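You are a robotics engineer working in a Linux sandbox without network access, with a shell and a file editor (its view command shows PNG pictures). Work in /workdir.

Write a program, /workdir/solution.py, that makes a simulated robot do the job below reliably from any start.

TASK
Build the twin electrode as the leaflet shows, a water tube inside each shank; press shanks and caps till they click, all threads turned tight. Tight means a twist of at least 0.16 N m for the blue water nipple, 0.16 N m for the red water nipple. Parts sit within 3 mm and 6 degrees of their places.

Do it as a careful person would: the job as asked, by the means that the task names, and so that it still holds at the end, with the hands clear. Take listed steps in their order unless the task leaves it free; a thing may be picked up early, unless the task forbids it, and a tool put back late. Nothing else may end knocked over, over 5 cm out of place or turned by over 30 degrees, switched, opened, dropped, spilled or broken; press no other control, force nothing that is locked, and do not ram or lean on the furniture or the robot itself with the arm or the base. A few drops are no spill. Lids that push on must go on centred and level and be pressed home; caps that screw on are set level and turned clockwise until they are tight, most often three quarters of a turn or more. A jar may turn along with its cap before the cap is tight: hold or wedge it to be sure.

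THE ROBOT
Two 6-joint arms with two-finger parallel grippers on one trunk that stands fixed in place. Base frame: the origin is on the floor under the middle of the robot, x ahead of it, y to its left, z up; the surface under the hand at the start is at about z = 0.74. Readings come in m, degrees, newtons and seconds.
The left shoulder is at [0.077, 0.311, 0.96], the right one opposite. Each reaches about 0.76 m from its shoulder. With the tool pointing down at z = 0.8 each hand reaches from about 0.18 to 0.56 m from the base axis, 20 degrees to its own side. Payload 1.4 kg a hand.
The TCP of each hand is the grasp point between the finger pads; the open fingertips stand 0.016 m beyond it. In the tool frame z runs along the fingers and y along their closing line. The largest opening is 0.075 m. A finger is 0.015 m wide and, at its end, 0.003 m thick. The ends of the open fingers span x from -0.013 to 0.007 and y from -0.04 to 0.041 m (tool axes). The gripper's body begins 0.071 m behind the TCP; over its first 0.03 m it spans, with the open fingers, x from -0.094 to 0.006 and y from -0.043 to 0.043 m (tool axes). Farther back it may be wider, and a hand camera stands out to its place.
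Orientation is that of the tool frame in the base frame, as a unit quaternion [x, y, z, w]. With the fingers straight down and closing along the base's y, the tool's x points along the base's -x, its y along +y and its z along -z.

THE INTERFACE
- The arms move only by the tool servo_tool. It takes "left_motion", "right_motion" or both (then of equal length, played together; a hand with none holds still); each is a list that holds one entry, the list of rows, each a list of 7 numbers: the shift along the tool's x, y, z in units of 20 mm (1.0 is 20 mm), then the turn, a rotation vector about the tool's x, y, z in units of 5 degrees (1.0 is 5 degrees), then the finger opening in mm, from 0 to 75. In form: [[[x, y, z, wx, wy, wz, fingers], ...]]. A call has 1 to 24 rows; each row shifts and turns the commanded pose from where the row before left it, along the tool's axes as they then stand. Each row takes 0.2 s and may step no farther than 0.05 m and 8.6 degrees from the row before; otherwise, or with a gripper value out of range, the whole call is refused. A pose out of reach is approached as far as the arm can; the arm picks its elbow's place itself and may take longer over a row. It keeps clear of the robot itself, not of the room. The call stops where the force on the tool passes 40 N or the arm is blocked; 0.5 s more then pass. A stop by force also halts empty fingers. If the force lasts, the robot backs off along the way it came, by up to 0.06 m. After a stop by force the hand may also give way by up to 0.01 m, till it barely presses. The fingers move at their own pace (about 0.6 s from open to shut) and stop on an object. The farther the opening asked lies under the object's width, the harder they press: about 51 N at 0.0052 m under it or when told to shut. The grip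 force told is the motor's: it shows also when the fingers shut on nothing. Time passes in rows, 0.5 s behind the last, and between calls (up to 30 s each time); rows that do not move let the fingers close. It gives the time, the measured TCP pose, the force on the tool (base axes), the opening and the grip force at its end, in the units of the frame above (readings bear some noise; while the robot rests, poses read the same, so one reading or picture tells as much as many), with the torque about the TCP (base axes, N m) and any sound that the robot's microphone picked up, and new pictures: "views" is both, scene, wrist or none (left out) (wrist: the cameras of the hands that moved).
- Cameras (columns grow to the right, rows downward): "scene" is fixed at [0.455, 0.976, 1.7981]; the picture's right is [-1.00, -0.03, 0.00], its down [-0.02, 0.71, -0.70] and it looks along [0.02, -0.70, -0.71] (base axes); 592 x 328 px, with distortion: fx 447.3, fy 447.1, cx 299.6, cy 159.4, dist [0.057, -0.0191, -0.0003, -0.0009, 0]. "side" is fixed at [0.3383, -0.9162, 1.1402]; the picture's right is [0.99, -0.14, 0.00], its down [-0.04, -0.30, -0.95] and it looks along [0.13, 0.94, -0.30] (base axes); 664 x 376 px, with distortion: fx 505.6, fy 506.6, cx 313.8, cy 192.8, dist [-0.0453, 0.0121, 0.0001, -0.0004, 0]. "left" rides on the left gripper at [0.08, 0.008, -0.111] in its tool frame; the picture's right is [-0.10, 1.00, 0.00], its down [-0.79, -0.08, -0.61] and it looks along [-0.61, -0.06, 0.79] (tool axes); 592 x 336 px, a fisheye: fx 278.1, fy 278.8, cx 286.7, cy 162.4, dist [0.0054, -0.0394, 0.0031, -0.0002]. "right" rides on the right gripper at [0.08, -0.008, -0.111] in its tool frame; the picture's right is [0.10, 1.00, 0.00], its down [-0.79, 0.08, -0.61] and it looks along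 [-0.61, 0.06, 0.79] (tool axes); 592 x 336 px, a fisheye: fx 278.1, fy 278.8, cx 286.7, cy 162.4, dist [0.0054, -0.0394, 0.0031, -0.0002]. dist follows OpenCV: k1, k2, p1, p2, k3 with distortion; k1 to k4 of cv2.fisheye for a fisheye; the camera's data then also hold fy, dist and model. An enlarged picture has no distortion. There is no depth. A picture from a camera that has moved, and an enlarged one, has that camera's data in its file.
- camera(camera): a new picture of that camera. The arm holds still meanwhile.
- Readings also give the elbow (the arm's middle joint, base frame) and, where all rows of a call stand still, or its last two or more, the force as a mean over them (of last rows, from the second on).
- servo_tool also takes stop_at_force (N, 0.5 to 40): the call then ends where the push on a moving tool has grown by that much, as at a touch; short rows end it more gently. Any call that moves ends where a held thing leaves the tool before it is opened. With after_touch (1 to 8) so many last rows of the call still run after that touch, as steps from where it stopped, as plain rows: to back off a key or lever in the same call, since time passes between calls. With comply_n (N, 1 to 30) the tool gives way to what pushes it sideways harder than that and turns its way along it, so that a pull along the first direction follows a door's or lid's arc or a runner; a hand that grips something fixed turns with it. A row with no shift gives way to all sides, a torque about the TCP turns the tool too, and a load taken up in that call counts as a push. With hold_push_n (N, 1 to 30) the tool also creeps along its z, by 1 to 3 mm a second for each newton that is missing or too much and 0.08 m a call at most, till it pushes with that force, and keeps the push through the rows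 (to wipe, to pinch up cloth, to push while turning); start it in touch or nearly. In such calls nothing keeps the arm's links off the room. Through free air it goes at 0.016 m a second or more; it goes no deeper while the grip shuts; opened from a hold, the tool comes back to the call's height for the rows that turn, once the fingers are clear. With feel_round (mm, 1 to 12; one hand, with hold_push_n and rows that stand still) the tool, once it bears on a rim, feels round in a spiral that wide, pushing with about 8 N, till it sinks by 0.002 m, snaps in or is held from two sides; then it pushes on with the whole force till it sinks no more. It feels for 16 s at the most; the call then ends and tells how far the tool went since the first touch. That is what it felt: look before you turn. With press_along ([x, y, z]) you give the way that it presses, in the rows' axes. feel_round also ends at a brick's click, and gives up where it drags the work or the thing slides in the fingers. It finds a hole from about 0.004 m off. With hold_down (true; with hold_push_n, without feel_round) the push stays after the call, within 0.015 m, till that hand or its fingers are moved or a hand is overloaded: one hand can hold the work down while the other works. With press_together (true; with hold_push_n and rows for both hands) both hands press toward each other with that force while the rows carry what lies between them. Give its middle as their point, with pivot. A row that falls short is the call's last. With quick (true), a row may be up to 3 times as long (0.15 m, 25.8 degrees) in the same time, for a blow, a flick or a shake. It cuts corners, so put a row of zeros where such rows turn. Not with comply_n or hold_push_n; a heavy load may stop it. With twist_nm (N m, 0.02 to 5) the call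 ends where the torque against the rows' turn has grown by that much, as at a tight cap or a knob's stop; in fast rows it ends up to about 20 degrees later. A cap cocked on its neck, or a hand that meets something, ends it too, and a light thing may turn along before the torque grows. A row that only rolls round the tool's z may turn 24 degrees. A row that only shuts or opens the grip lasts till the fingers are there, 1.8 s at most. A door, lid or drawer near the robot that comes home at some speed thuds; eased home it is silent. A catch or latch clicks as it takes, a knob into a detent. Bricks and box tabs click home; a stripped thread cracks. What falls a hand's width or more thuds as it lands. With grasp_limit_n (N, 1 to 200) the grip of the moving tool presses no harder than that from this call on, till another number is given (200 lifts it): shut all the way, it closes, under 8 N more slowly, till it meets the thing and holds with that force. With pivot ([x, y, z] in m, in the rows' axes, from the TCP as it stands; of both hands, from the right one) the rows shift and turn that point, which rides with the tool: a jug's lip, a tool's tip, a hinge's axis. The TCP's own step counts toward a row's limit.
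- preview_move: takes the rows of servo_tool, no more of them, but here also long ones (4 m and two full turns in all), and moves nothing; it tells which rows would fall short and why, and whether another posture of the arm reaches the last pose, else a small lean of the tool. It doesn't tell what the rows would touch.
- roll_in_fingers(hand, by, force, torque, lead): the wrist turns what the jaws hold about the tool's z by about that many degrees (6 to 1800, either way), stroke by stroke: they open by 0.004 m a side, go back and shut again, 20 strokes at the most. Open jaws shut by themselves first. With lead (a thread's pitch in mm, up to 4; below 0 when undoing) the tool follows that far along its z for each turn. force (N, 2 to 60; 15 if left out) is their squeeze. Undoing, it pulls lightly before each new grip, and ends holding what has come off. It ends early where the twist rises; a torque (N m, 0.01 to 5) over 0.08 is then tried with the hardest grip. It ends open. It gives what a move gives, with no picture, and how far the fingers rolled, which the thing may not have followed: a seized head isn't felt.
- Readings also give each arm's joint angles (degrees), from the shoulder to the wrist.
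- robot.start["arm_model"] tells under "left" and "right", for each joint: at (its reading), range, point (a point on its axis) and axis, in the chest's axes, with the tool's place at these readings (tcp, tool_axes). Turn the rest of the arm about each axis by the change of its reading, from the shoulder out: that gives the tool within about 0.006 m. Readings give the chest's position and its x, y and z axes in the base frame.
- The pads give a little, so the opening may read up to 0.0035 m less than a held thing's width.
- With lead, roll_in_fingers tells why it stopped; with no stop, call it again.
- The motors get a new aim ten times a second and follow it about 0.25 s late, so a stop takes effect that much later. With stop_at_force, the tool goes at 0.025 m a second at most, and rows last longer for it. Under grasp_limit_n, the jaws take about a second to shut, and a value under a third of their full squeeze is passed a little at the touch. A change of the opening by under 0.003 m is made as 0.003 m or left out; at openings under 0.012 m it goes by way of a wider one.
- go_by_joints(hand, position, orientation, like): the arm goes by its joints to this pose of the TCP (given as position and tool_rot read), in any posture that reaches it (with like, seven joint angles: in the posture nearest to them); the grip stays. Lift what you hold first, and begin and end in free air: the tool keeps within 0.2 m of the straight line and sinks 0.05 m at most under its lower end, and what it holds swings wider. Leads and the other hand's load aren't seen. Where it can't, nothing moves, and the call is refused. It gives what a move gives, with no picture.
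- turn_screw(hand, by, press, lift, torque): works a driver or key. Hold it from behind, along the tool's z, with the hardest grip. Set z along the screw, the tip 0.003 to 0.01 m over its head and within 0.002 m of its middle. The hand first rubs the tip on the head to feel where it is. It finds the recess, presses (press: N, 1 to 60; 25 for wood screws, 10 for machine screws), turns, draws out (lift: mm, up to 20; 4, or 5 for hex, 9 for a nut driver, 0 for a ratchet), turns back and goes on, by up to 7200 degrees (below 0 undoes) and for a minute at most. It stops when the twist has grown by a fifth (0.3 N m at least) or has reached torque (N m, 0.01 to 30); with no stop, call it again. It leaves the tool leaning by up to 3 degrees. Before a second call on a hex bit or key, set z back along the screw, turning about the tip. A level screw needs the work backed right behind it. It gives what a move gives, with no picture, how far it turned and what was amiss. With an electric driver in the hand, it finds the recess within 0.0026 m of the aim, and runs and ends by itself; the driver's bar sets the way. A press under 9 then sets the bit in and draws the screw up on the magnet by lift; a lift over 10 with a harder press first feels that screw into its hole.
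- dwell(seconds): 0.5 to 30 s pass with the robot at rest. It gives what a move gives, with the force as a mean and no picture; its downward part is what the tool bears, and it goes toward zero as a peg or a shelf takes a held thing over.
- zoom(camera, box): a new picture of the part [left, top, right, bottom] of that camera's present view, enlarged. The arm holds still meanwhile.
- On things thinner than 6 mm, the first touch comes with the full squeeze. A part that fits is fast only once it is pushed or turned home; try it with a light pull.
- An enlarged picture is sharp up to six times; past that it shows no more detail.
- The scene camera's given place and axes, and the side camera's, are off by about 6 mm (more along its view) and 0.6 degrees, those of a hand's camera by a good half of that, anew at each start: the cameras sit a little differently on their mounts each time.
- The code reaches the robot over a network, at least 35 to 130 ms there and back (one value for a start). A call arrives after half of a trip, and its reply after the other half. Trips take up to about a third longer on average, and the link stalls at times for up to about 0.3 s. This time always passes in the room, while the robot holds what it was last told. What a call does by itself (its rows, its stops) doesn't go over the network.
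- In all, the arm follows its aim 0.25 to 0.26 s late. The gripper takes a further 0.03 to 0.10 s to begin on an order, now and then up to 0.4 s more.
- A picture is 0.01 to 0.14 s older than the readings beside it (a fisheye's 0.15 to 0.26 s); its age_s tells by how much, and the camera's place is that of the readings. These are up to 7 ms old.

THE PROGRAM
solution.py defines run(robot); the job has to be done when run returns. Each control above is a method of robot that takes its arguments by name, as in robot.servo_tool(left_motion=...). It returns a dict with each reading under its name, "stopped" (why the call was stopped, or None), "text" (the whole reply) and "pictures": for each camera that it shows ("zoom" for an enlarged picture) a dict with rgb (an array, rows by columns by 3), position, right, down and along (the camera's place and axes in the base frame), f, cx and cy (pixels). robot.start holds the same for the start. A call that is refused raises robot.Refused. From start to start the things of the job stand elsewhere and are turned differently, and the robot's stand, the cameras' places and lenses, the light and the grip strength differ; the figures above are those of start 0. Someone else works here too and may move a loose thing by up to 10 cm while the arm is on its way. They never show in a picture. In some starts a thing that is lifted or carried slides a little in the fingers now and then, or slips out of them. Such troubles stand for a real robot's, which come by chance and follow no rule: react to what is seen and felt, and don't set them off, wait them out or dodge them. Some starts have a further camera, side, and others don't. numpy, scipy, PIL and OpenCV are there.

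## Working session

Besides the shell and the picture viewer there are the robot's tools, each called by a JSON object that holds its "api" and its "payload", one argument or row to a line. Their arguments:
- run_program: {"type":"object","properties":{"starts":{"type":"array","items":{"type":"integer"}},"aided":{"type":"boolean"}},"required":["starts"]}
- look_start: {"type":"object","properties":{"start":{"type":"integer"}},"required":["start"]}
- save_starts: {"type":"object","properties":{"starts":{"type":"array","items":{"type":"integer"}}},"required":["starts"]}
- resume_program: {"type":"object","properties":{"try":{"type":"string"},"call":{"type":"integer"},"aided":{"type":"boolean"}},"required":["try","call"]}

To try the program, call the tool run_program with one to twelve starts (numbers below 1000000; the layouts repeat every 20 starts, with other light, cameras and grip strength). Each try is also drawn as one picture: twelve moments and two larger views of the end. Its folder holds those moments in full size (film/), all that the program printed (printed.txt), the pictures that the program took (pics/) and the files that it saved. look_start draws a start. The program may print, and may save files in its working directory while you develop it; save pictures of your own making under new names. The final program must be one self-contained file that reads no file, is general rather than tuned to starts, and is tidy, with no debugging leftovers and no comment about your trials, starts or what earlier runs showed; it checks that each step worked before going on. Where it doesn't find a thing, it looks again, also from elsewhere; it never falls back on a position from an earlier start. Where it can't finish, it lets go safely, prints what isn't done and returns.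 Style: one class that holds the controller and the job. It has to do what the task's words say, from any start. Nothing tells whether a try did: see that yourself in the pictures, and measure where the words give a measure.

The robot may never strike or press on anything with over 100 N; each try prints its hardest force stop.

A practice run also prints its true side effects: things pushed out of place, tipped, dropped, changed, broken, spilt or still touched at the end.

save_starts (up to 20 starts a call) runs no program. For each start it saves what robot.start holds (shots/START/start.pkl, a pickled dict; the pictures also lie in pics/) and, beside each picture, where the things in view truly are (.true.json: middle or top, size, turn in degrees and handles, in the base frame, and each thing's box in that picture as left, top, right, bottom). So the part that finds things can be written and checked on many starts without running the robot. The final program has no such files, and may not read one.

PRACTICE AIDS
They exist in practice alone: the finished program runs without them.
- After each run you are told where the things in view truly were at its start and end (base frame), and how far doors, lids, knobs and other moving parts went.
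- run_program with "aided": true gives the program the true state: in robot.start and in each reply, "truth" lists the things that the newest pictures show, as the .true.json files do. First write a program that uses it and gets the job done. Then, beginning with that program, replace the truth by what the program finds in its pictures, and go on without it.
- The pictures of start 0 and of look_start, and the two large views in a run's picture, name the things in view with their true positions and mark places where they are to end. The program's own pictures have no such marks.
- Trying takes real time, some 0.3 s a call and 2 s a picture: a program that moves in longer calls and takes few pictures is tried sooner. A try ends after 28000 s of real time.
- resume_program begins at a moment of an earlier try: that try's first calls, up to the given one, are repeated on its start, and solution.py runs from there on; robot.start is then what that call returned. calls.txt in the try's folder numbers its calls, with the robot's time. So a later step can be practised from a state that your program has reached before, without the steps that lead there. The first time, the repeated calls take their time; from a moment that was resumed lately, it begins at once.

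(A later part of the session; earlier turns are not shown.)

```bash
cd /workdir; cat runs/023_start0/notes.txt | cut -c1-170
```

```text
[93 t135] SURVEY 14 [5, 6] leaflet True [3.2, 1.0, 1.1, 1.2, 1.1, 1.9, 0.0, 0.6, 0.6, 1.1, 1.4, 1.5, 0.7, 0.4]
[93 t135] STEP blue water nipple loose
[96 t140]   identify left [0.77, 0.16] [563.0, 334.0, 12.0] [-0.25, -0.97, -0.01]
[96 t140]   plan left tilt 57.0 open 44 total 6.0 direct
[99 t151]   last look [0.86] [0.2, -0.6, -0.3, 0.6, -0.3, -0.0]
[102 t157]   closed left width 24.8 in hand [14.3, -0.0, 22.2] [-0.84, 0.0, -0.55]
[103 t159] STEP blue water nipple held
[103 t159]   setting 6.3 watcher 7.1
[109 t173]   m [-1.3, 0.9, 69.5]  -> [-1.5, 2.7, 68.7] lean [0.4, -0.5]  [97.0, 96.0] true [-2.0, 3.0, 69.0] tilt 1 F [0.0, 0.0, -0.0]
[115 t183]   m [0.4, -0.1, 54.9]  -> [0.7, 0.3, 54.5] lean [-0.2, -0.6]  [96.0, 97.0] true [0.0, 0.0, 55.0] tilt 1 F [1.0, -1.0, -2.0]
[120 t190]   m [0.0, 0.2, 49.2]  -> [0.1, 0.3, 49.4] lean [-0.3, -0.1]  [93.0, 98.0] true [0.0, 0.0, 50.0] tilt 1 F [1.0, -0.0, 0.0]
[124 t195]   m [0.5, 1.0, 48.2]  -> [0.2, 0.2, 48.0] lean [0.3, -0.6]  [88.0, 99.0] true [0.0, 0.0, 48.0] tilt 0 F [-2.0, 1.0, -0.0]
[128 t199]   m [0.2, 0.2, 48.0]  -> [-0.1, -0.2, 48.1] lean [0.6, 0.5]  [94.0, 97.0] true [0.0, 0.0, 48.0] tilt 0 F [2.0, -0.0, -1.0]
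[128 t199] STEP blue water nipple set
[139 t230]   stroke 22 20 0.05
[140 t230]   m [0.0, 0.0, 48.1]  -> [-0.0, -0.3, 47.5] lean [0.3, 0.2]  [99.0] true [0.0, 0.0, 48.0] tilt 0 F [5.0, -2.0, 0.0]
[146 t246]   stroke 22 20 0.02
[147 t246]   m [-0.0, 0.0, 47.5]  -> [0.0, -0.3, 46.8] lean [0.3, 0.1]  [97.0] true [0.0, 0.0, 47.0] tilt 0 F [-2.0, -1.0, 0.0]
[153 t263]   stroke 22 20 0.02
[154 t263]   m [0.0, 0.0, 46.8]  -> [-0.1, -0.4, 46.2] lean [0.3, 0.1]  [97.0] true [0.0, 0.0, 46.0] tilt 0 F [-9.0, 3.0, 0.0]
[160 t279]   stroke 22 20 0.02
[161 t279]   m [0.0, -0.0, 46.2]  -> [-0.1, -0.3, 45.5] lean [0.3, 0.1]  [98.0] true [0.0, 0.0, 46.0] tilt 0 F [-8.0, 4.0, 1.0]
[167 t295]   stroke 22 20 0.07
[168 t295]   m [-0.0, -0.0, 45.5]  -> [-0.1, -0.3, 44.9] lean [0.3, 0.1]  [97.0] true [0.0, 0.0, 45.0] tilt 0 F [-2.0, 0.0, 0.0]
[174 t312]   stroke 22 20 0.06
[175 t312]   m [-0.0, -0.0, 44.9]  -> [-0.2, -0.3, 44.3] lean [0.4, 0.2]  [98.0] true [0.0, 0.0, 44.0] tilt 0 F [9.0, -4.0, 1.0]
[181 t328]   stroke 22 20 0.07
[182 t328]   m [0.0, 0.0, 44.3]  -> [-0.1, -0.3, 43.7] lean [0.4, 0.1]  [98.0] true [0.0, 0.0, 44.0] tilt 0 F [6.0, -3.0, 0.0]
[188 t345]   stroke 22 20 0.06
[189 t345]   m [-0.0, 0.0, 43.7]  -> [-0.1, -0.3, 43.1] lean [0.4, 0.2]  [98.0] true [0.0, 0.0, 43.0] tilt 0 F [8.0, -2.0, -0.0]
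[195 t362]   stroke 22 20 0.11
[196 t362]   m [0.0, -0.0, 43.1]  -> [-0.1, -0.3, 42.5] lean [0.4, 0.2]  [98.0] true [0.0, 0.0, 42.0] tilt 0 F [-1.0, 1.0, 1.0]
[202 t379]   stroke 22 20 0.09
[203 t379]   m [0.0, 0.0, 42.5]  -> [-0.2, -0.3, 42.3] lean [0.4, 0.2]  [98.0] true [0.0, 0.0, 42.0] tilt 0 F [11.0, -4.0, 2.0]
[209 t390]   stroke 7 30 0.32
[216 t402]   stroke 7 34 0.33
[218 t405] STEP red water nipple loose
[221 t411]   identify right [0.92, 0.21] [664.0, -160.0, 12.0] [-0.99, -0.12, -0.01]
[221 t411]   plan right tilt -50.0 open 44 total 6.5 direct
[224 t419]   last look [0.96] [-0.9, -0.8, -0.3, -0.1, -0.2, 0.0]
[227 t426]   closed right width 24.8 in hand [-15.4, -0.0, 23.8] [0.76, 0.0, -0.65]
[228 t427] STEP red water nipple held
[228 t427]   setting 3.6 watcher 4.1
[235 t443]   m [-0.6, -0.7, 71.7]  -> [0.9, -0.6, 74.1] lean [-0.7, 0.5]  [90.0, 92.0] true [1.0, 0.0, 72.0] tilt 1 F [-3.0, -0.0, -0.0]
[241 t453]   m [-1.8, -0.0, 54.7]  -> [-1.9, 0.3, 53.0] lean [0.9, -0.4]  [90.0, 92.0] true [-2.0, 0.0, 53.0] tilt 0 F [2.0, 0.0, 1.0]
[244 t455]   m [0.3, -0.6, 56.0]  -> [0.1, -1.1, 57.8] lean [-0.3, 0.0]  [87.0, 97.0] true [0.0, 0.0, 56.0] tilt 1 F [-1.0, 0.0, -0.0]
[250 t465]   m [0.1, 0.1, 54.7]  -> [0.2, 0.6, 53.0] lean [0.0, -0.1]  [92.0, 95.0] true [0.0, 1.0, 53.0] tilt 1 F [-0.0, -0.0, 1.0]
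[253 t467]   m [0.1, -0.7, 48.5]  -> [0.0, -0.1, 48.2] lean [0.4, -0.1]  [94.0, 96.0] true [0.0, 0.0, 48.0] tilt 0 F [-2.0, 1.0, -1.0]
[256 t470]   m [-0.0, 0.0, 48.1]  -> [-0.1, -0.1, 48.2] lean [0.4, -0.1]  [92.0, 97.0] true [0.0, 0.0, 48.0] tilt 0 F [-2.0, -0.0, -0.0]
[260 t474]   m [-0.1, -0.1, 48.2]  -> [0.1, -0.0, 48.1] lean [0.3, -0.1]  [92.0, 98.0] true [0.0, 0.0, 48.0] tilt 0 F [-9.0, 0.0, 1.0]
[260 t474] STEP red water nipple set
[272 t508]   stroke 22 20 0.04
[273 t508]   m [0.0, 0.0, 48.1]  -> [0.2, -0.4, 47.9] lean [-0.2, 0.2]  [97.0] true [0.0, 0.0, 48.0] tilt 0 F [-8.0, -4.0, 0.0]
[279 t525]   stroke 22 20 -0.01
[280 t525]   m [0.0, 0.0, 47.9]  -> [0.2, -0.3, 47.1] lean [-0.4, 0.2]  [97.0] true [0.0, 0.0, 47.0] tilt 0 F [3.0, 1.0, 0.0]
[287 t543]   stroke 22 20 0.1
[288 t543]   m [0.0, 0.0, 47.1]  -> [0.3, -0.4, 46.5] lean [-0.4, 0.3]  [95.0] true [0.0, 0.0, 46.0] tilt 0 F [7.0, 4.0, -0.0]
[294 t560]   stroke 22 20 0.03
[295 t560]   m [0.0, 0.0, 46.5]  -> [0.2, -0.4, 45.8] lean [-0.3, 0.3]  [95.0] true [0.0, 0.0, 46.0] tilt 0 F [9.0, 4.0, 1.0]
[302 t579]   stroke 22 20 -0.05
[303 t579]   m [0.0, 0.0, 45.8]  -> [0.3, -0.3, 45.1] lean [-0.3, 0.3]  [95.0] true [0.0, 0.0, 45.0] tilt 0 F [6.0, 3.0, 0.0]
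[310 t598]   stroke 22 20 0.02
[311 t598]   m [0.0, 0.0, 45.1]  -> [0.3, -0.3, 44.5] lean [-0.3, 0.1]  [94.0] true [0.0, 0.0, 44.0] tilt 0 F [-5.0, -3.0, -1.0]
[317 t614]   stroke 22 20 0.05
[318 t614]   m [0.0, 0.0, 44.5]  -> [0.3, -0.3, 43.9] lean [-0.4, 0.2]  [94.0] true [0.0, 0.0, 44.0] tilt 0 F [4.0, 2.0, 0.0]
[325 t632]   stroke 22 20 0.03
[326 t632]   m [0.0, 0.0, 43.9]  -> [0.2, -0.3, 43.2] lean [-0.3, 0.2]  [94.0] true [0.0, 0.0, 43.0] tilt 0 F [-4.0, -2.0, -1.0]
[333 t651]   stroke 22 20 0.05
[334 t651]   m [0.0, 0.0, 43.2]  -> [0.2, -0.3, 42.5] lean [-0.3, 0.3]  [94.0] true [0.0, 0.0, 42.0] tilt 0 F [-2.0, -1.0, 3.0]
[340 t667]   stroke 22 20 0.2
[341 t667]   m [0.0, 0.0, 42.5]  -> [0.2, -0.2, 42.3] lean [-0.3, 0.1]  [90.0] true [0.0, 0.0, 42.0] tilt 0 F [10.0, 5.0, -1.0]
[348 t680]   stroke 7 30 0.27
[354 t690]   stroke 7 34 0.29
[356 t692] STEP blue dust cap loose
[359 t696]   identify left [0.89, 0.89] [492.0, 274.0, 10.0] [-0.0, 0.0, 1.0]
[359 t696]   plan left tilt 18.0 open 36 total 4.4 direct
[362 t700]   last look [0.01] [0.7, -0.5, -0.0, -0.0, 0.0, 0.0]
[362 t700] PRINT Trying again: the blue dust cap is not where it was seen
[362 t700] RECOVER blue dust cap loose False
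[364 t702]   recovered loose
[364 t702] STEP blue dust cap loose
[370 t709]   identify left [0.68, 0.68] [445.0, 305.0, 10.0] [0.0, 0.0, 1.0]
[370 t709]   plan left tilt 18.0 open 36 total 4.3 direct
[373 t714]   last look [0.99] [0.4, -1.1, -0.9, -0.3, 0.1, 0.0]
[378 t725]   closed left width 17.0 in hand [3.0, 0.0, 22.6] [-0.31, -0.0, -0.95]
[379 t726] STEP blue dust cap held
[379 t726]   setting 6.0 watcher 6.6
[386 t742]   m [0.2, -0.3, 101.8]  -> [0.4, -1.0, 101.1] lean [0.2, -0.3]  [94.0, 100.0] true [0.0, -1.0, 101.0] tilt 0 F [2.0, -0.0, 0.0]
[390 t747]   m [-0.3, -0.4, 84.6]  -> [-0.4, -0.2, 84.5] lean [0.0, 0.2]  [95.0, 93.0] true [0.0, 0.0, 84.0] tilt 0 F [1.0, 0.0, 1.0]
[393 t750]   m [-0.1, -0.2, 78.5]  -> [0.1, -0.0, 79.0] lean [-0.1, 0.2]  [95.0, 100.0] true [0.0, 0.0, 79.0] tilt 0 F [-1.0, -0.0, 1.0]
[396 t753]   m [0.0, -0.2, 78.5]  -> [0.2, -0.0, 78.4] lean [-0.1, 0.1]  [94.0, 100.0] true [0.0, 0.0, 78.0] tilt 0 F [-2.0, 1.0, 1.0]
[397 t755] STEP blue dust cap set
[399 t757]   < heard: snap
[400 t763]   press 15 True tilt 18.0
[401 t763]   m [-0.0, 0.0, 66.3]  -> [0.1, -0.0, 66.6] lean [0.1, 0.0]  [96.0] true [0.0, 0.0, 66.0] tilt 1 F [-2.0, 1.0, -0.0]
[403 t766] STEP red dust cap loose
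[406 t770]   identify right [0.74, 0.74] [338.0, -243.0, 10.0] [0.0, -0.0, 1.0]
[406 t770]   plan right tilt 18.0 open 36 total 4.7 direct
[409 t774]   last look [0.94] [-1.1, 1.1, -0.7, -0.0, 0.4, 0.0]
[413 t783]   closed right width 17.3 in hand [1.4, -0.0, 21.5] [-0.3, 0.0, -0.95]
[414 t784] STEP red dust cap held
[414 t784]   setting 6.6 watcher 7.0
[420 t795]   m [0.9, -0.8, 101.6]  -> [3.0, -0.6, 101.2] lean [-0.3, 1.0]  [96.0, 92.0] true [3.0, 0.0, 101.0] tilt 0 F [1.0, -0.0, 0.0]
[425 t802]   m [0.1, -0.2, 85.9]  -> [0.0, -0.1, 85.9] lean [0.1, 0.3]  [96.0, 87.0] true [0.0, 0.0, 86.0] tilt 1 F [0.0, 0.0, 0.0]
[428 t805]   m [0.3, -1.0, 79.2]  -> [0.0, 0.0, 79.4] lean [0.1, -0.6]  [96.0, 89.0] true [0.0, 0.0, 79.0] tilt 1 F [-0.0, 0.0, 0.0]
[431 t808]   m [0.5, -0.0, 80.3]  -> [0.9, -0.2, 80.2] lean [-0.4, 0.1]  [96.0, 81.0] true [1.0, 0.0, 80.0] tilt 1 F [0.0, 0.0, 1.0]
[432 t809] STEP red dust cap set
[435 t817]   press 15 False tilt 18.0
[437 t820]   < heard: snap
[438 t826]   press 21 True tilt 18.0
[439 t826]   m [0.0, 0.0, 66.3]  -> [0.1, 0.1, 66.2] lean [0.1, -0.4]  [94.0] true [0.0, 0.0, 66.0] tilt 1 F [-2.0, -0.0, -1.0]
[441 t829] STEP long water tube loose
[444 t833]   identify left [0.8, 0.8] [414.0, 212.0, 50.0] [-0.0, 0.0, 1.0]
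[444 t833]   plan left tilt 34.0 open 26 total 2.9 direct
[447 t838]   last look [0.84] [-3.4, 1.1, -0.3, 0.3, 0.3, 0.0]
[451 t846]   closed left width 6.7 in hand [41.1, 0.0, 69.7] [-0.56, -0.0, -0.83]
[452 t848] STEP long water tube held
[452 t848]   setting 0.9 watcher 2.7
[459 t860]   m [-1.0, 1.1, 70.6]  -> [-2.1, 0.8, 70.1] lean [-0.2, -0.7]  [81.0, 93.0] true [-2.0, 0.0, 70.0] tilt 1 F [0.0, -0.0, -0.0]
[464 t868]   m [0.0, 0.1, 39.9]  -> [0.4, 1.3, 39.9] lean [0.2, -0.2]  [95.0, 98.0] true [0.0, 1.0, 40.0] tilt 0 F [-1.0, 2.0, -0.0]
[467 t871]   m [0.2, 0.7, 38.9]  -> [0.4, 0.9, 39.0] lean [0.1, -0.3]  [89.0, 97.0] true [0.0, 1.0, 39.0] tilt 0 F [-0.0, 1.0, -0.0]
[470 t874]   m [0.3, 0.1, 33.2]  -> [0.3, -0.0, 32.7] lean [-0.2, 0.0]  [88.0, 97.0] true [0.0, 0.0, 33.0] tilt 0 F [-1.0, 0.0, 1.0]
[473 t877]   m [0.1, 0.2, 20.0]  -> [0.1, 0.2, 19.8] lean [0.1, -0.2]  [83.0, 94.0] true [0.0, 0.0, 20.0] tilt 0 F [-1.0, -0.0, -0.0]
[477 t881]   m [0.1, 0.2, 19.8]  -> [0.0, -0.2, 21.0] lean [0.2, 0.0]  [88.0, 96.0] true [0.0, 0.0, 20.0] tilt 0 F [2.0, -1.0, -0.0]
[477 t881] STEP long water tube set
[477 t881] STEP short water tube loose
[480 t885]   identify right [0.81, 0.81] [589.0, -279.0, 38.0] [-0.01, 0.0, 1.0]
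[480 t885]   plan right tilt 34.0 open 26 total 3.5 direct
[483 t890]   last look [0.77] [1.8, -7.2, -0.0, 0.1, 0.1, -0.0]
[486 t896]   closed right width 6.7 in hand [29.6, 0.0, 49.5] [-0.56, -0.0, -0.83]
[487 t898] STEP short water tube held
[487 t898]   setting 1.9 watcher 3.1
[494 t912]   m [0.2, -1.5, 72.5]  -> [-0.7, -2.8, 73.2] lean [0.4, 0.2]  [86.0, 93.0] true [-1.0, -3.0, 73.0] tilt 1 F [-1.0, -1.0, 1.0]
[499 t920]   m [-0.6, -0.5, 39.9]  -> [-0.7, -0.8, 39.2] lean [0.3, 1.4]  [99.0, 95.0] true [-1.0, 0.0, 39.0] tilt 1 F [-1.0, -1.0, -1.0]
[505 t930]   m [0.4, 0.6, 40.3]  -> [0.4, 0.2, 41.7] lean [-0.2, -0.3]  [92.0, 97.0] true [0.0, 0.0, 40.0] tilt 1 F [1.0, 1.0, -1.0]
[510 t937]   m [0.1, -0.2, 40.1]  -> [0.2, -0.1, 39.0] lean [0.1, 0.3]  [96.0, 96.0] true [0.0, 0.0, 39.0] tilt 0 F [-1.0, 1.0, 1.0]
[513 t940]   m [0.2, -0.6, 31.8]  -> [-0.2, -0.5, 31.4] lean [0.2, 1.0]  [97.0, 95.0] true [0.0, 0.0, 32.0] tilt 0 F [0.0, 0.0, 2.0]
[516 t943]   m [0.4, -0.0, 19.6]  -> [2.4, -4.3, 19.4] lean [-3.5, 6.0]  [62.0, 88.0] true [0.0, 0.0, 20.0] tilt 1 F [0.0, -0.0, 1.0]
[520 t947]   m [2.4, -4.3, 19.4]  -> [0.5, 0.4, 19.8] lean [-0.1, -0.4]  [62.0, 78.0] true [0.0, 0.0, 20.0] tilt 0 F [7.0, 3.0, -1.0]
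[520 t947] STEP short water tube set
[520 t947] STEP long shank loose
[523 t951]   identify left [0.73, 0.38] [645.0, 146.0, 11.0] [-0.96, 0.28, -0.03]
[523 t951]   plan left tilt -50.0 open 38 total 7.8 direct
[526 t954]   last look [0.72] [-0.1, -1.8, -0.8, -0.3, -0.0, 0.1]
[530 t963]   closed left width 20.0 in hand [-34.8, -0.0, 41.3] [0.76, 0.0, -0.65]
[531 t965] STEP long shank held
[531 t965]   setting 7.6 watcher 5.6
[540 t984]   m [-0.5, -0.2, 132.8]  -> [-1.9, -1.3, 131.0] lean [-0.1, -0.2] base [0.1, -0.5, 20.9] lean [0.1, 0.3] [74.0, 81.0] true [-2.0, -2.0, 130.0] tilt 0 F [-0.0, 
[544 t989]   m [0.2, 0.5, 116.3]  -> [-0.0, 0.6, 116.1] lean [0.1, -0.1] base [0.1, -0.2, 20.3] lean [-0.0, -0.2] [73.0, 79.0] true [0.0, 0.0, 115.0] tilt 0 F [-0.0, 1.0,
[547 t992]   m [0.0, 0.2, 110.2]  -> [0.3, 0.5, 109.8] lean [-0.1, 0.1] base [0.0, -0.1, 20.3] lean [0.1, -0.2] [72.0, 80.0] true [0.0, 0.0, 109.0] tilt 0 F [-0.0, -0.0, 
[551 t999]   m [0.1, -0.3, 54.7]  -> [0.7, 0.7, 54.2] lean [0.2, -0.2] base [0.0, -0.1, 20.3] lean [0.1, -0.2] [71.0, 79.0] true [1.0, 0.0, 54.0] tilt 0 F [1.0, -1.0, -2.
[556 t1006]   m [-0.3, 0.4, 54.6]  -> [-0.5, 0.4, 54.6] lean [0.3, -0.0] base [0.0, -0.1, 20.3] lean [0.1, -0.2] [69.0, 77.0] true [0.0, 0.0, 54.0] tilt 0 F [1.0, -1.0, -
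[562 t1016]   m [-0.2, -0.1, 49.0]  -> [0.0, -0.2, 49.1] lean [0.2, 0.1] base [0.0, -0.1, 20.3] lean [0.1, -0.2] [74.0, 90.0] true [0.0, 0.0, 48.0] tilt 0 F [2.0, -1.0, -
[565 t1019]   m [-0.2, 0.1, 39.6]  -> [-0.2, 0.3, 39.9] lean [0.0, 0.3] base [0.0, -0.1, 20.3] lean [0.1, -0.2] [69.0, 85.0] true [0.0, 0.0, 39.0] tilt 0 F [-1.0, 1.0, -2
[569 t1023]   m [-0.2, 0.3, 39.9]  -> [-0.1, 0.5, 39.1] lean [0.2, 0.1] base [0.0, -0.1, 20.3] lean [0.1, -0.2] [75.0, 88.0] true [0.0, 0.0, 39.0] tilt 0 F [1.0, 0.0, 0.0
[569 t1023] STEP long shank set
[574 t1037]   closed left width 19.2 in hand [12.4, -0.0, 50.4] [-0.31, 0.0, -0.95]
[577 t1045]   press 15 False tilt 18.0
[579 t1047]   < heard: snap
[580 t1051]   < heard: pop
[580 t1054]   press 21 True tilt 18.0
[581 t1054]   m [0.0, 0.0, 37.7]  -> [0.0, 0.3, 37.8] lean [-0.1, -0.2] base [0.0, -0.1, 20.3] lean [0.1, -0.2] [77.0] true [-1.0, 0.0, 37.0] tilt 1 F [-7.0, 4.0, -3.0]
[582 t1054]   < heard: snap
[583 t1057] STEP short shank loose
[586 t1061]   identify right [0.76, 0.34] [509.0, -165.0, 12.0] [-0.85, 0.52, -0.06]
[586 t1061]   plan right tilt -58.0 open 31 total 13.1 direct
[589 t1065]   last look [0.82] [0.3, -1.8, -1.1, 0.2, -0.0, 0.4]
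[593 t1073]   closed right width 19.0 in hand [-38.0, 0.0, 41.3] [0.85, -0.0, -0.53]
[594 t1075] STEP short shank held
[594 t1075]   setting 6.5 watcher 2.2
[601 t1091]   m [0.6, -1.3, 106.9]  -> [3.3, 1.2, 101.7] lean [-2.3, -0.2] base [0.3, 0.5, 19.8] lean [0.1, -0.6] [73.0, 79.0] true [2.0, 1.0, 101.0] tilt 3 F [1.0, -0.0,
[606 t1098]   m [0.0, -0.6, 93.8]  -> [0.6, -1.2, 94.1] lean [0.0, 0.1] base [0.3, 0.6, 20.2] lean [0.3, -1.0] [73.0, 79.0] true [1.0, -1.0, 93.0] tilt 0 F [-1.0, -0.0, -
[609 t1101]   m [0.8, -1.0, 93.9]  -> [0.7, -1.1, 93.7] lean [-0.0, 0.1] base [0.2, 0.6, 20.2] lean [0.4, -1.0] [75.0, 77.0] true [1.0, -1.0, 93.0] tilt 0 F [1.0, 0.0, -3
[612 t1104]   m [0.0, -0.9, 85.8]  -> [0.2, -0.9, 85.8] lean [0.3, -0.5] base [0.3, 0.6, 20.2] lean [0.3, -1.0] [75.0, 79.0] true [0.0, -1.0, 85.0] tilt 0 F [-3.0, 0.0, -
[618 t1114]   m [-0.8, 0.1, 54.8]  -> [-0.8, -0.3, 54.6] lean [0.2, 0.3] base [0.3, 0.6, 20.2] lean [0.3, -1.0] [74.0, 82.0] true [-1.0, 0.0, 54.0] tilt 1 F [-0.0, -1.0, 
[621 t1118]   m [0.9, 0.4, 48.2]  -> [0.1, 0.4, 48.3] lean [0.1, 0.6] base [0.3, 0.6, 20.2] lean [0.3, -1.0] [77.0, 83.0] true [0.0, 1.0, 48.0] tilt 1 F [-3.0, -0.0, -1.0
[625 t1123]   m [0.6, 1.1, 48.4]  -> [0.2, 0.8, 48.7] lean [0.3, -0.1] base [0.3, 0.6, 20.2] lean [0.3, -1.0] [75.0, 84.0] true [0.0, 1.0, 48.0] tilt 0 F [0.0, 0.0, -0.0]
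[629 t1126]   m [0.2, 0.8, 48.7]  -> [0.1, 1.5, 50.5] lean [0.8, -4.0] base [0.3, 0.6, 20.2] lean [0.3, -1.0] [46.0, 37.0] true [0.0, 0.0, 39.0] tilt 0 F [-6.0, 2.0, 1.0]
[629 t1126] PRINT Trying again: the short shank does not stand in its place
[629 t1126] RECOVER short shank set False
[635 t1138]   m [0.0, 0.0, 39.5]  -> [0.3, 0.1, 39.4] lean [-0.3, -0.3] base [0.3, 0.6, 20.2] lean [0.3, -1.0] [87.0] true [0.0, 0.0, 39.0] tilt 0 F [-0.0, -0.0, -0.0]
[635 t1138]   recovered set
[635 t1138] STEP short shank set
[641 t1150]   closed right width 19.0 in hand [10.9, 0.0, 50.3] [-0.31, -0.0, -0.95]
[644 t1158]   press 15 False tilt 18.0
[646 t1160]   < heard: snap
[647 t1167]   press 21 True tilt 17.0
[648 t1167]   m [0.0, 0.0, 38.6]  -> [0.4, 0.1, 37.9] lean [-0.2, -0.3] base [0.3, 0.6, 20.2] lean [0.3, -1.0] [79.0] true [0.0, 0.0, 37.0] tilt 0 F [7.0, 3.0, 0.0]
[650 t1170] STEP long shank's sleeve loose
[653 t1175]   identify left [0.99, 0.99] [360.0, 346.0, 13.0] [0.01, -0.01, 1.0]
[653 t1175]   plan left tilt 34.0 open 46 total 4.1 direct
[656 t1180]   last look [0.87] [0.1, 0.6, -0.5, 0.0, 0.1, -0.0]
[659 t1186]   closed left width 28.5 in hand [6.7, 0.0, 22.5] [-0.57, -0.0, -0.82]
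[660 t1187] STEP long shank's sleeve held
[660 t1187]   setting 6.4 watcher 7.1
[667 t1204]   m [-0.2, 1.2, 146.0]  -> [-0.8, -2.4, 143.7] lean [-0.2, -0.1]  [99.0, 66.0] true [-1.0, -2.0, 143.0] tilt 0 F [1.0, -1.0, -0.0]
[672 t1211]   m [-0.1, 0.5, 129.9]  -> [0.1, 0.7, 129.8] lean [0.4, 0.0]  [99.0, 76.0] true [0.0, 1.0, 130.0] tilt 1 F [-2.0, -1.0, -1.0]
[675 t1214]   m [-0.9, 0.2, 120.5]  -> [-0.3, 0.3, 120.5] lean [-0.1, 0.1]  [98.0, 66.0] true [0.0, 1.0, 120.0] tilt 0 F [-0.0, 0.0, -1.0]
[679 t1222]   m [0.3, -0.7, 64.0]  -> [0.5, 0.1, 64.0] lean [0.5, 0.0]  [92.0, 90.0] true [1.0, 1.0, 64.0] tilt 0 F [-1.0, 0.0, 0.0]
[683 t1225]   m [0.5, 0.1, 64.0]  -> [0.8, 0.3, 64.1] lean [-0.3, 1.4]  [74.0, 76.0] true [1.0, 1.0, 64.0] tilt 0 F [1.0, -1.0, -0.0]
[683 t1225] STEP long shank's sleeve set
[683 t1225] STEP short shank's sleeve loose
[686 t1231]   identify right [0.84, 0.84] [433.0, -186.0, 13.0] [0.0, 0.01, 1.0]
[686 t1231]   plan right tilt 34.0 open 46 total 3.8 direct
[689 t1236]   last look [0.8] [1.3, 0.1, 0.1, 0.2, -0.6, 0.0]
[692 t1242]   closed right width 28.5 in hand [7.1, -0.0, 23.3] [-0.55, 0.0, -0.83]
[693 t1244] STEP short shank's sleeve held
[693 t1244]   setting 5.9 watcher 7.1
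[700 t1258]   m [-0.7, -0.0, 122.7]  -> [2.5, 2.3, 120.9] lean [0.3, -0.4]  [84.0, 81.0] true [2.0, 2.0, 121.0] tilt 0 F [-3.0, -1.0, -1.0]
[704 t1264]   m [-0.4, 0.3, 104.6]  -> [-0.4, 0.0, 104.4] lean [-0.3, 0.1]  [84.0, 83.0] true [-1.0, 0.0, 105.0] tilt 1 F [-0.0, 0.0, -0.0]
[708 t1269]   m [-0.4, -0.2, 96.8]  -> [-0.4, 0.3, 96.9] lean [-0.0, 0.4]  [89.0, 84.0] true [-1.0, 0.0, 97.0] tilt 1 F [0.0, -0.0, 0.0]
[712 t1276]   m [0.6, 0.3, 64.1]  -> [0.2, 0.6, 64.3] lean [-0.1, 0.2]  [85.0, 80.0] true [0.0, 1.0, 64.0] tilt 0 F [-0.0, -0.0, 0.0]
[716 t1280]   m [0.2, 0.6, 64.3]  -> [-0.2, 0.2, 64.3] lean [0.1, 0.5]  [74.0, 70.0] true [0.0, 1.0, 64.0] tilt 0 F [2.0, 1.0, 1.0]
[716 t1280] STEP short shank's sleeve set
[716 t1280] STEP long shank's welding cap loose
[719 t1285]   identify left [0.81, 0.19] [628.0, 402.0, 8.0] [-0.39, 0.92, -0.0]
[719 t1285]   plan left tilt 63.0 open 34 total 8.4 direct
[722 t1292]   last look [0.94] [0.3, -1.4, -0.4, -7.5, 0.0, -0.0]
[727 t1302]   closed left width 15.0 in hand [6.6, 0.0, 21.1] [-0.88, -0.0, -0.48]
[728 t1304] STEP long shank's welding cap held
[728 t1304]   setting 5.0 watcher 5.8
[735 t1321]   m [-0.9, 0.5, 153.6]  -> [-3.2, -1.1, 150.6] lean [1.9, 4.5]  [90.0, 97.0] true [-3.0, 0.0, 151.0] tilt 5 F [-1.0, -0.0, -1.0]
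[740 t1329]   m [0.4, -0.4, 138.9]  -> [0.6, -0.5, 139.0] lean [-0.9, -0.3]  [95.0, 97.0] true [1.0, 0.0, 139.0] tilt 0 F [2.0, -0.0, -0.0]
[741 t1329]   < heard: pop
[746 t1338]   m [0.4, -0.3, 134.4]  -> [-0.2, -0.2, 134.2] lean [0.8, -0.4]  [95.0, 92.0] true [0.0, 0.0, 134.0] tilt 1 F [0.0, -0.0, 1.0]
[747 t1338]   < heard: snap
[752 t1348]   m [-0.3, 0.3, 139.4]  -> [-0.1, 0.2, 139.5] lean [-0.3, -0.7]  [97.0, 97.0] true [0.0, 1.0, 139.0] tilt 0 F [-1.0, 2.0, -1.0]
[758 t1358]   m [-0.7, -0.5, 134.4]  -> [-0.3, -0.2, 134.3] lean [0.4, 0.2]  [97.0, 95.0] true [0.0, 0.0, 134.0] tilt 1 F [0.0, 1.0, 0.0]
[762 t1364]   m [-0.1, 0.2, 140.8]  -> [-0.5, -0.1, 141.2] lean [-0.3, -0.0]  [97.0, 100.0] true [0.0, 0.0, 141.0] tilt 0 F [-1.0, -1.0, -0.0]
[768 t1373]   m [-0.2, -0.1, 134.0]  -> [-0.3, -0.2, 134.0] lean [0.2, -0.4]  [97.0, 97.0] true [0.0, 0.0, 134.0] tilt 1 F [-2.0, 1.0, 0.0]
[774 t1383]   m [0.2, 0.1, 140.7]  -> [0.4, 0.0, 140.5] lean [-0.6, 0.0]  [100.0, 100.0] true [1.0, 1.0, 140.0] tilt 0 F [-0.0, -2.0, -0.0]
[775 t1383]   < heard: pop
[780 t1393]   m [0.1, -0.2, 134.4]  -> [-0.2, -0.3, 134.4] lean [0.3, 0.1]  [90.0, 94.0] true [0.0, 0.0, 134.0] tilt 1 F [-0.0, -0.0, -1.0]
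[781 t1393]   < heard: snap
[786 t1403]   m [0.6, -0.4, 141.1]  -> [1.4, 0.8, 141.5] lean [-0.5, -0.0]  [99.0, 97.0] true [2.0, 1.0, 141.0] tilt 0 F [0.0, -0.0, 0.0]
[789 t1406]   m [0.3, 0.3, 140.1]  -> [0.4, 0.2, 140.0] lean [-0.2, -0.3]  [100.0, 97.0] true [1.0, 1.0, 140.0] tilt 0 F [1.0, -0.0, -1.0]
[795 t1415]   m [-0.1, -0.3, 134.2]  -> [-0.2, -0.2, 133.9] lean [0.3, -0.8]  [100.0, 97.0] true [0.0, 0.0, 134.0] tilt 1 F [0.0, 1.0, 0.0]
[798 t1418]   m [0.0, 0.2, 134.0]  -> [-0.2, -0.2, 133.9] lean [-0.1, 0.1]  [98.0, 95.0] true [0.0, 0.0, 134.0] tilt 0 F [-0.0, -0.0, -0.0]
[802 t1422]   m [-0.2, -0.2, 133.9]  -> [-0.0, 0.1, 133.8] lean [0.3, -0.3]  [94.0, 100.0] true [0.0, 0.0, 134.0] tilt 0 F [2.0, -2.0, -1.0]
[802 t1422] STEP long shank's welding cap set
[810 t1441]   closed left width 15.2 in hand [2.8, 0.0, 18.9] [-0.44, -0.0, -0.9]
[814 t1451]   press 15 False tilt 27.0
[816 t1453]   < heard: snap
[817 t1460]   press 21 True tilt 26.0
[818 t1460]   m [0.0, 0.0, 126.6]  -> [-0.1, -0.0, 126.2] lean [0.0, -0.0]  [100.0] true [0.0, 0.0, 126.0] tilt 1 F [7.0, -4.0, -1.0]
[820 t1464] STEP short shank's welding cap loose
[823 t1468]   identify right [0.97, 0.22] [548.0, -357.0, 8.0] [-0.86, -0.51, 0.0]
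[823 t1468]   plan right tilt -50.0 open 34 total 7.8 direct
[826 t1473]   last look [1.0] [0.8, 0.2, -2.5, -0.9, -0.2, -0.0]
[830 t1481]   closed right width 15.0 in hand [-9.9, -0.0, 22.3] [0.76, 0.0, -0.65]
[831 t1483] STEP short shank's welding cap held
[831 t1483]   setting 3.5 watcher 4.0
[839 t1500]   m [0.3, -0.1, 131.0]  -> [2.7, -4.2, 129.9] lean [-1.2, 2.9]  [25.0, 100.0] true [1.0, 0.0, 130.0] tilt 1 F [-0.0, -0.0, 0.0]
[843 t1506]   m [0.4, 0.1, 115.1]  -> [-0.6, 2.0, 115.7] lean [-1.1, 2.6]  [82.0, 100.0] true [-1.0, 4.0, 116.0] tilt 3 F [1.0, 1.0, 0.0]
[848 t1514]   m [0.7, -0.1, 115.3]  -> [1.8, -2.6, 114.4] lean [-0.5, -0.5]  [35.0, 100.0] true [0.0, 1.0, 115.0] tilt 6 F [2.0, 0.0, -1.0]
[852 t1520]   m [-0.3, 0.0, 115.3]  -> [2.1, -4.3, 114.1] lean [-1.5, 2.4]  [44.0, 100.0] true [-1.0, 3.0, 116.0] tilt 5 F [0.0, 0.0, -0.0]
[858 t1530]   m [-0.3, -0.2, 111.4]  -> [1.5, -4.7, 110.9] lean [-1.4, 2.1]  [76.0, 90.0] true [-3.0, 7.0, 114.0] tilt 8 F [0.0, 0.0, -0.0]
[864 t1540]   m [0.8, 0.6, 119.5]  -> [0.9, 0.9, 120.2] lean [-0.9, -1.9]  [49.0, 93.0] true [-4.0, 12.0, 123.0] tilt 11 F [-2.0, -0.0, -0.0]
[870 t1550]   m [-0.4, -0.1, 116.1]  -> [1.6, -5.7, 114.2] lean [1.1, 2.9]  [70.0, 79.0] true [-5.0, 11.0, 119.0] tilt 10 F [2.0, 0.0, -0.0]
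[874 t1555]   m [0.4, -0.1, 115.9]  -> [1.2, -6.1, 115.2] lean [0.1, 5.2]  [55.0, 55.0] true [-7.0, 16.0, 121.0] tilt 12 F [-0.0, 0.0, -0.0]
[878 t1561]   m [-0.2, -0.0, 108.1]  -> [2.7, -4.1, 106.8] lean [1.5, -4.7]  [63.0, 66.0] true [-8.0, 20.0, 115.0] tilt 17 F [1.0, -1.0, -1.0]
[882 t1566]   m [-1.0, -0.3, 107.7]  -> [-0.1, -3.0, 103.5] lean [1.7, 0.3]  [88.0, 62.0] true [-12.0, 25.0, 114.0] tilt 11 F [2.0, -1.0, -1.0]
[886 t1570]   m [-0.1, -3.0, 103.5]  -> [0.1, -3.7, 101.4] lean [1.0, -3.1]  [64.0, 16.0] true [0.0, 66.0, 126.0] tilt 1 F [-3.0, 0.0, -0.0]
[886 t1570] STEP short shank's welding cap set
[892 t1584]   < heard: pop
[892 t1586]   closed right width 10.5 in hand [-1.3, 0.0, 20.3] [-0.3, -0.0, -0.95]
[895 t1590]   < heard: snap
[896 t1596]   press 15 True tilt 17.0
[897 t1596]   m [0.0, 0.0, 101.4]  -> [-0.0, -0.1, 93.6] lean [-0.0, -0.0]  [100.0] true [0.0, 66.0, 126.0] tilt 1 F [-4.0, -1.0, 1.0]
[901 t1606] PRINT The twin electrode is built.
```

View /workdir/runs/023_start0/film.png

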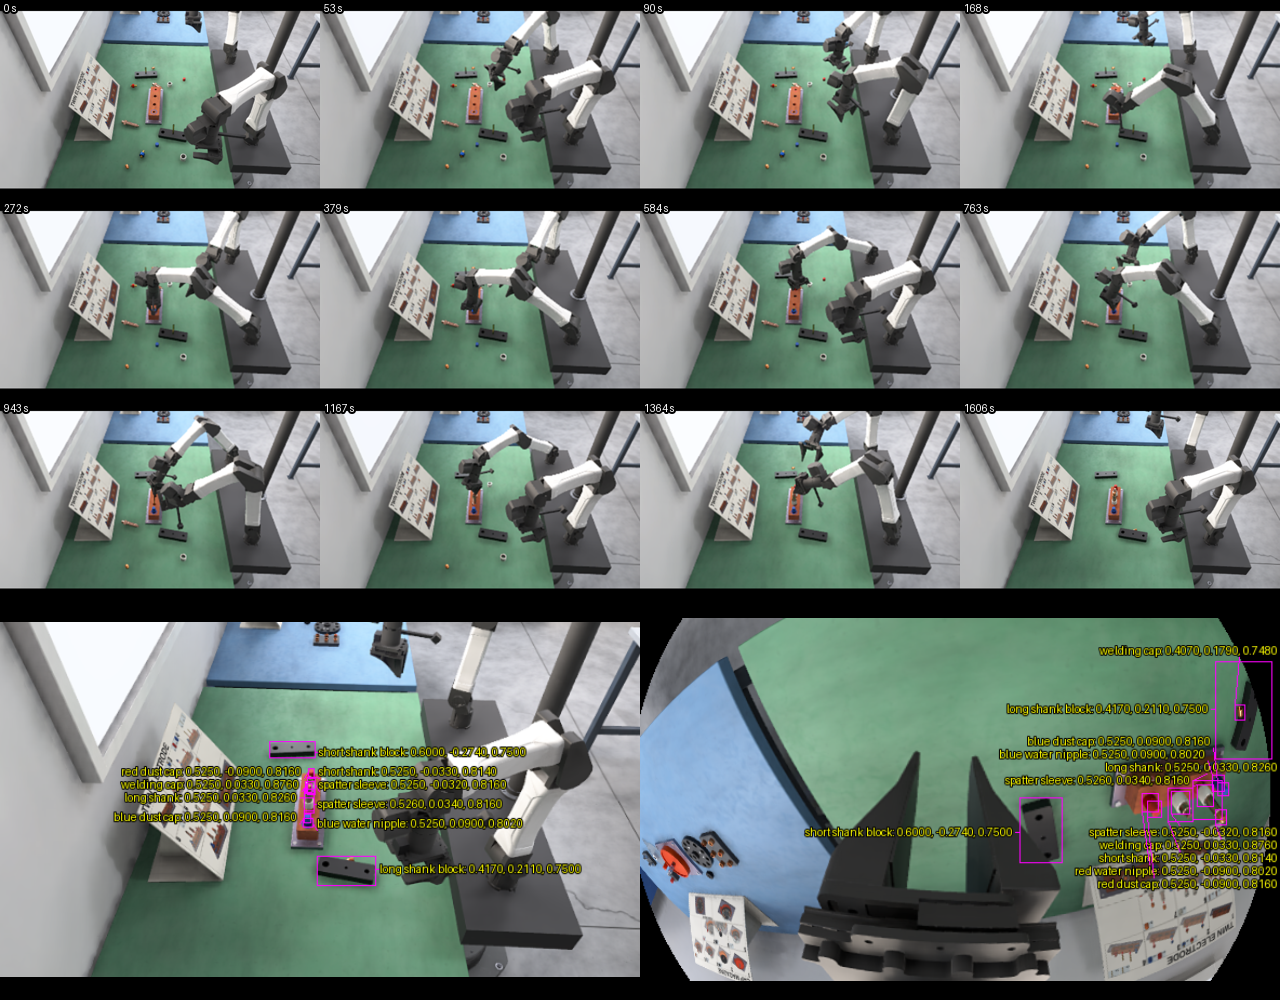

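```bash
cd /workdir; cat > dev/n.sh <<'E'
#!/bin/bash
# n.sh RUN [from] [to] : notes, without the screwing's measurements
awk -v a=${2:-0} -v b=${3:-99999} '{n=substr($1,2)+0; if(n>=a&&n<=b) print}' /workdir/runs/$1/notes.txt | sed -E 's/\.0([],])/\1/g; s/, /,/g; s/ +/ /g; s/ base \[[^]]*\] lean \[[^]]*\]//' | cut -c1-${W:-150}
E
chmod +x dev/n.sh; dev/n.sh 023_start4 | grep -v "stroke 22\|stroke 21" | awk '{n=substr($1,2)+0; if(n<135||n>330||!/ m /) print}' | head -120
```

```text
[93 t131] SURVEY 14 [5,5] leaflet True [2.6,2.9,2,1.4,2.4,1.9,1.2,1.5,1.1,0.2,2.6,2.4,1.2,2.9]
[93 t131] STEP blue water nipple loose
[96 t136] identify left [0.89,0.23] [628,266,13] [0.24,-0.97,0]
[96 t136] plan left tilt 0.0 open 44 total 4.1 ROUGH
[99 t146] last look [0.94] [-2,-2.5,1.1,-0.6,0.5,0]
[104 t157] closed left width 24.5 in hand [16.9,0,2.1] [-0.78,-0,0.62]
[110 t174] STEP blue water nipple loose
[113 t180] identify left [0.89,0.21] [318,332,12] [0.49,-0.87,-0]
[113 t180] plan left tilt 53.0 open 44 total 5.3 direct
[116 t192] last look [0.97] [-0.4,-0.2,-0.4,-0.1,0.6,0]
[120 t200] closed left width 24.3 in hand [13.7,0,21.7] [-0.81,-0,-0.59]
[121 t201] STEP blue water nipple held
[121 t201] setting 6.5 watcher 7.4
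[128 t216] m [-0.3,-0.1,71.2] -> [-0.4,-1.2,70.5] lean [0.2,-0.1] [98,94] true [-2,-2,71] tilt 0 F [1,-0,0]
[134 t226] m [1.6,-1.1,56.5] -> [1.6,-1,56.8] lean [-0.3,-0] [100,95] true [-1,-2,57] tilt 1 F [2,-0,-0]
[148 t244] STEP blue water nipple set
[232 t437] stroke 7 30 0.23
[239 t449] stroke 7 34 0.29
[245 t460] stroke 7 38 0.43
[247 t463] STEP red water nipple loose
[250 t467] identify right [0.86,0.21] [417,-77,12] [-0.55,-0.84,0]
[250 t467] plan right tilt -42.0 open 44 total 6.6 direct
[253 t476] last look [1] [1.1,-0.6,-1.3,-0.2,0.1,0]
[256 t482] closed right width 23.9 in hand [-14.7,-0,25.4] [0.67,0,-0.74]
[257 t483] STEP red water nipple held
[257 t483] setting 4.0 watcher 4.3
[291 t534] STEP red water nipple set
[304 t564] stroke 13 20 0.01
[312 t579] stroke 13 20 0.12
[319 t592] stroke 13 20 0.03
[327 t607] stroke 13 20 -0.05
[335 t622] stroke 13 20 0.09
[336 t622] m [0,0,46.7] -> [-0.3,0,46.4] lean [0.4,0] [99] true [-2,-1,46] tilt 0 F [-6,4,4]
[343 t638] stroke 13 20 0.03
[344 t638] m [0,0,46.4] -> [-0.3,-0,45.9] lean [0.4,0.1] [100] true [-2,-1,46] tilt 0 F [-10,8,7]
[351 t654] stroke 13 20 0.0
[352 t654] m [0,0,45.9] -> [-0.3,0,45.6] lean [0.4,0.1] [99] true [-2,-1,46] tilt 0 F [-6,5,6]
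[359 t670] stroke 13 20 -0.02
[360 t670] m [0,-0,45.6] -> [-0.3,-0,45.2] lean [0.4,0] [99] true [-2,-1,45] tilt 0 F [-7,6,3]
[364 t677] < stopped in row 14 (left hand): the held thing left the tool; the commanded pose is now the measured one
[367 t687] stroke 13 20 -0.01
[368 t687] m [0,0,45.2] -> [-0.3,0.1,45] lean [0.4,-0] [99] true [-2,-1,45] tilt 0 F [6,-4,3]
[375 t702] stroke 13 20 0.07
[376 t702] m [0,0,45] -> [-0.3,0.1,44.6] lean [0.4,-0] [99] true [-2,-1,45] tilt 0 F [-4,2,1]
[383 t717] stroke 13 20 0.09
[384 t717] m [0,-0,44.6] -> [-0.3,0,44.2] lean [0.4,0] [99] true [-2,-1,44] tilt 0 F [-4,3,3]
[391 t733] stroke 13 20 0.05
[392 t733] m [0,-0,44.2] -> [-0.3,0,43.9] lean [0.4,0] [99] true [-2,-1,44] tilt 0 F [-6,5,5]
[399 t748] stroke 13 20 -0.05
[400 t748] m [0,0,43.9] -> [-0.3,0,43.4] lean [0.4,0] [99] true [-2,-1,43] tilt 0 F [2,-2,5]
[407 t764] stroke 13 20 -0.07
[408 t764] m [0,0,43.4] -> [-0.3,-0,43.1] lean [0.4,0.1] [99] true [-2,-1,43] tilt 0 F [-8,7,6]
[415 t780] stroke 13 20 0.05
[416 t780] m [0,0,43.1] -> [-0.3,-0,42.7] lean [0.4,-0] [99] true [-2,-1,43] tilt 0 F [-4,4,4]
[419 t785] < stopped in row 2 (left hand): the held thing left the tool; the commanded pose is now the measured one
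[419 t787] PRINT Trying again: the left arm was stopped: stopped in row 2 (left hand): the held thing left the tool; the commanded pose is now the mea
[419 t787] RECOVER red water nipple set False
[426 t794] m [0,-0,42.7] -> [-0.1,0.2,42.5] lean [0.1,-0.2] [98] true [-2,-1,43] tilt 0 F [-1,1,-1]
[426 t794] recovered set
[426 t794] STEP red water nipple set
[438 t820] stroke 13 20 0.09
[439 t820] m [0,0,42.5] -> [-0.3,-0,42.3] lean [0.4,0] [99] true [-2,-1,42] tilt 0 F [-7,5,1]
[446 t832] stroke 7 30 0.21
[453 t844] stroke 7 34 0.14
[460 t857] stroke 7 38 0.19
[467 t869] stroke 7 42 0.25
[474 t881] stroke 7 46 0.21
[478 t887] < stopped in row 6 (left hand): the held thing left the tool; the commanded pose is now the measured one
[481 t893] stroke 7 50 -0.01
[488 t904] stroke 7 54 0.22
[495 t916] stroke 7 58 0.25
[502 t928] stroke 7 62 0.15
[508 t937] stroke 7 66 0.27
[515 t949] stroke 7 70 0.23
[522 t960] stroke 7 74 0.26
[529 t972] stroke 7 78 0.24
[533 t978] < stopped in row 6 (left hand): the held thing left the tool; the commanded pose is now the measured one
[536 t984] stroke 7 82 0.0
[543 t995] stroke 7 86 0.22
[543 t995] PRINT Trying again: the red water nipple does not get tight
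[543 t995] RECOVER red water nipple set False
[548 t999] m [0,-0,42.3] -> [-0.2,0.1,42.1] lean [0.1,-0] [97] true [-2,-1,42] tilt 0 F [0,-1,0]
[548 t999] recovered set
[548 t999] STEP red water nipple set
[559 t1022] stroke 13 20 0.29
[560 t1022] m [0,0,42.1] -> [-0.3,-0,42.2] lean [0.3,0] [99] true [-2,-1,42] tilt 0 F [-9,6,3]
[567 t1034] stroke 7 30 0.09
[573 t1044] stroke 7 34 0.31
[580 t1057] stroke 7 38 0.17
[587 t1068] stroke 7 42 0.31
[594 t1080] stroke 7 46 0.25
[600 t1089] stroke 7 50 0.17
[606 t1099] stroke 7 54 0.29
[610 t1105] < stopped in row 5 (left hand): the held thing left the tool; the commanded pose is now the measured one
[613 t1110] stroke 7 58 -0.01
[620 t1122] stroke 7 62 0.23
[627 t1134] stroke 7 66 0.32
[634 t1146] stroke 7 70 0.24
[641 t1157] stroke 7 74 0.29
[648 t1170] stroke 7 78 0.3
[650 t1172] STEP blue dust cap loose
[651 t1174] AIM OFF left [3.4,0.1,19.3] [0.6,-0.8,-1.1]
[653 t1175] identify left [0.9,0.9] [636,72,10] [-0,0,1]
[653 t1175] plan left tilt 34.0 open 36 total 5.5 direct
[654 t1177] AIM OFF left [11.2,-2.4,16.2] [0.4,0.6,-0.3]
[656 t1178] last look [0] [0,0,0,0,0,0]
[656 t1178] PRINT Trying again: the blue dust cap is not where it was seen
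[656 t1178] RECOVER blue dust cap loose False
[658 t1180] recovered loose
[658 t1180] STEP blue dust cap loose
[659 t1181] AIM OFF left [10,-1.8,20.7] [-0,0.2,-0.6]
[661 t1182] identify left [0.9,0.9] [637,75,10] [-0,0,1]
[661 t1182] plan left tilt 34.0 open 36 total 5.8 direct
[662 t1185] AIM OFF left [12.3,-4.3,13.9] [-0,0.5,-0.4]
[664 t1186] last look [0] [0,0,0,-0,0,0]
[664 t1186] PRINT Trying again: the blue dust cap is not where it was seen
[664 t1186] RECOVER blue dust cap loose False
[666 t1188] recovered loose
[666 t1188] STEP blue dust cap loose
[667 t1190] AIM OFF left [8.3,-5.4,22] [0.2,0.4,-0.4]
```

```bash
cd /workdir; cat dev/calls.py; cat dev/m.py; cat dev/pv.py
```

```text
"""python3 dev/calls.py RUN a b : the calls of a run"""
import pickle,sys,numpy as np
z=pickle.load(open(f'/workdir/runs/{sys.argv[1]}/log.pkl','rb')); a,b=map(int,sys.argv[2:4])
for n,name,k,r in z['calls']:
    if a<=n<=b:
        if name=='zoom': print(n,'zoom',k['camera']); continue
        h='left' if 'left_motion' in k else 'right'; rows=np.array(k[h+'_motion'][0])
        print(n,'t%.0f'%r['time'],h[0],{a:b for a,b in k.items() if 'motion' not in a and a!='views'},len(rows),'g%.0f'%rows[-1,6],np.round(np.array(r[h+'_position'])*1000-(0,0,740),1),'w%.1f'%(r[h+'_width']*1000),'F',np.round(r[h+'_ft_force']),'M',r[h+'_moment'],np.round(r[h+'_joint angles']).astype(int) if len(sys.argv)>4 else '',(r['stopped'] or '')[:60],[x for x in r if 'sound' in x or 'heard' in x])
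from off import *
def marked(run,n):
    d=fake(int(run.split('start')[1])); z=pickle.load(open(f'/workdir/runs/{run}/mark_{n}.pkl','rb')); z.pop('n'); d.__dict__.update(z); d.__class__=Verbose; d.refresh(); return d
"""python3 dev/pv.py RUN calls... : pictures with the fitted outlines (cyan: guess, magenta: fit)"""
from off import *
def pic(r,i,size=None):
    d=r.d; v=r.view(i); m=v.meta; im=v.rgb[:,:,::-1].copy(); d.holder.pose=m['holder']
    for p in d.parts: p.state,p.pose=m['parts'][p.name]
    for b,T in zip(d.blocks,m['blocks']): b.pose=T
    if 'fit' in m:
        by={t.name:t for t in [d.holder]+d.parts}; ts=[by[k] for k in m['fit'][1] if k in by]
        for t in ts[-2:]:
            if t.pose is not None and t is not d.holder and not os.environ.get('NOGUESS'): dots(im,d.edges(v,t)[1],(255,255,0),.6)
        v.pose=m['fit'][0]
        for t in ts: t.pose=m['fit'][1][t.name]
        for t in ts: dots(im,d.edges(v,t)[1],(255,0,255),1.1)
    return cv2.resize(im,None,fx=size/im.shape[1],fy=size/im.shape[1],interpolation=cv2.INTER_AREA) if size else im
if __name__=='__main__':
    r=Run(sys.argv[1]); ns=[m['n'] for m in r.metas]; I=[]
    for a in sys.argv[2:]:
        if a.startswith('-'): I+=range(len(ns)+int(a),len(ns))
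        elif ':' in a: lo,hi=map(int,a.split(':')); I+=[i for i,n in enumerate(ns) if lo<=n<=hi]
        else: I.append(ns.index(int(a)))
    cols=min(len(I),4 if len(I)!=6 else 3) if len(I)<13 else 6; size=int(os.environ.get('SIZE',min(500,1440//cols)))
    sheet([pic(r,i,size) for i in I],cols,labels=['%d %s'%(ns[i],r.metas[i]['camera']) for i in I])
```

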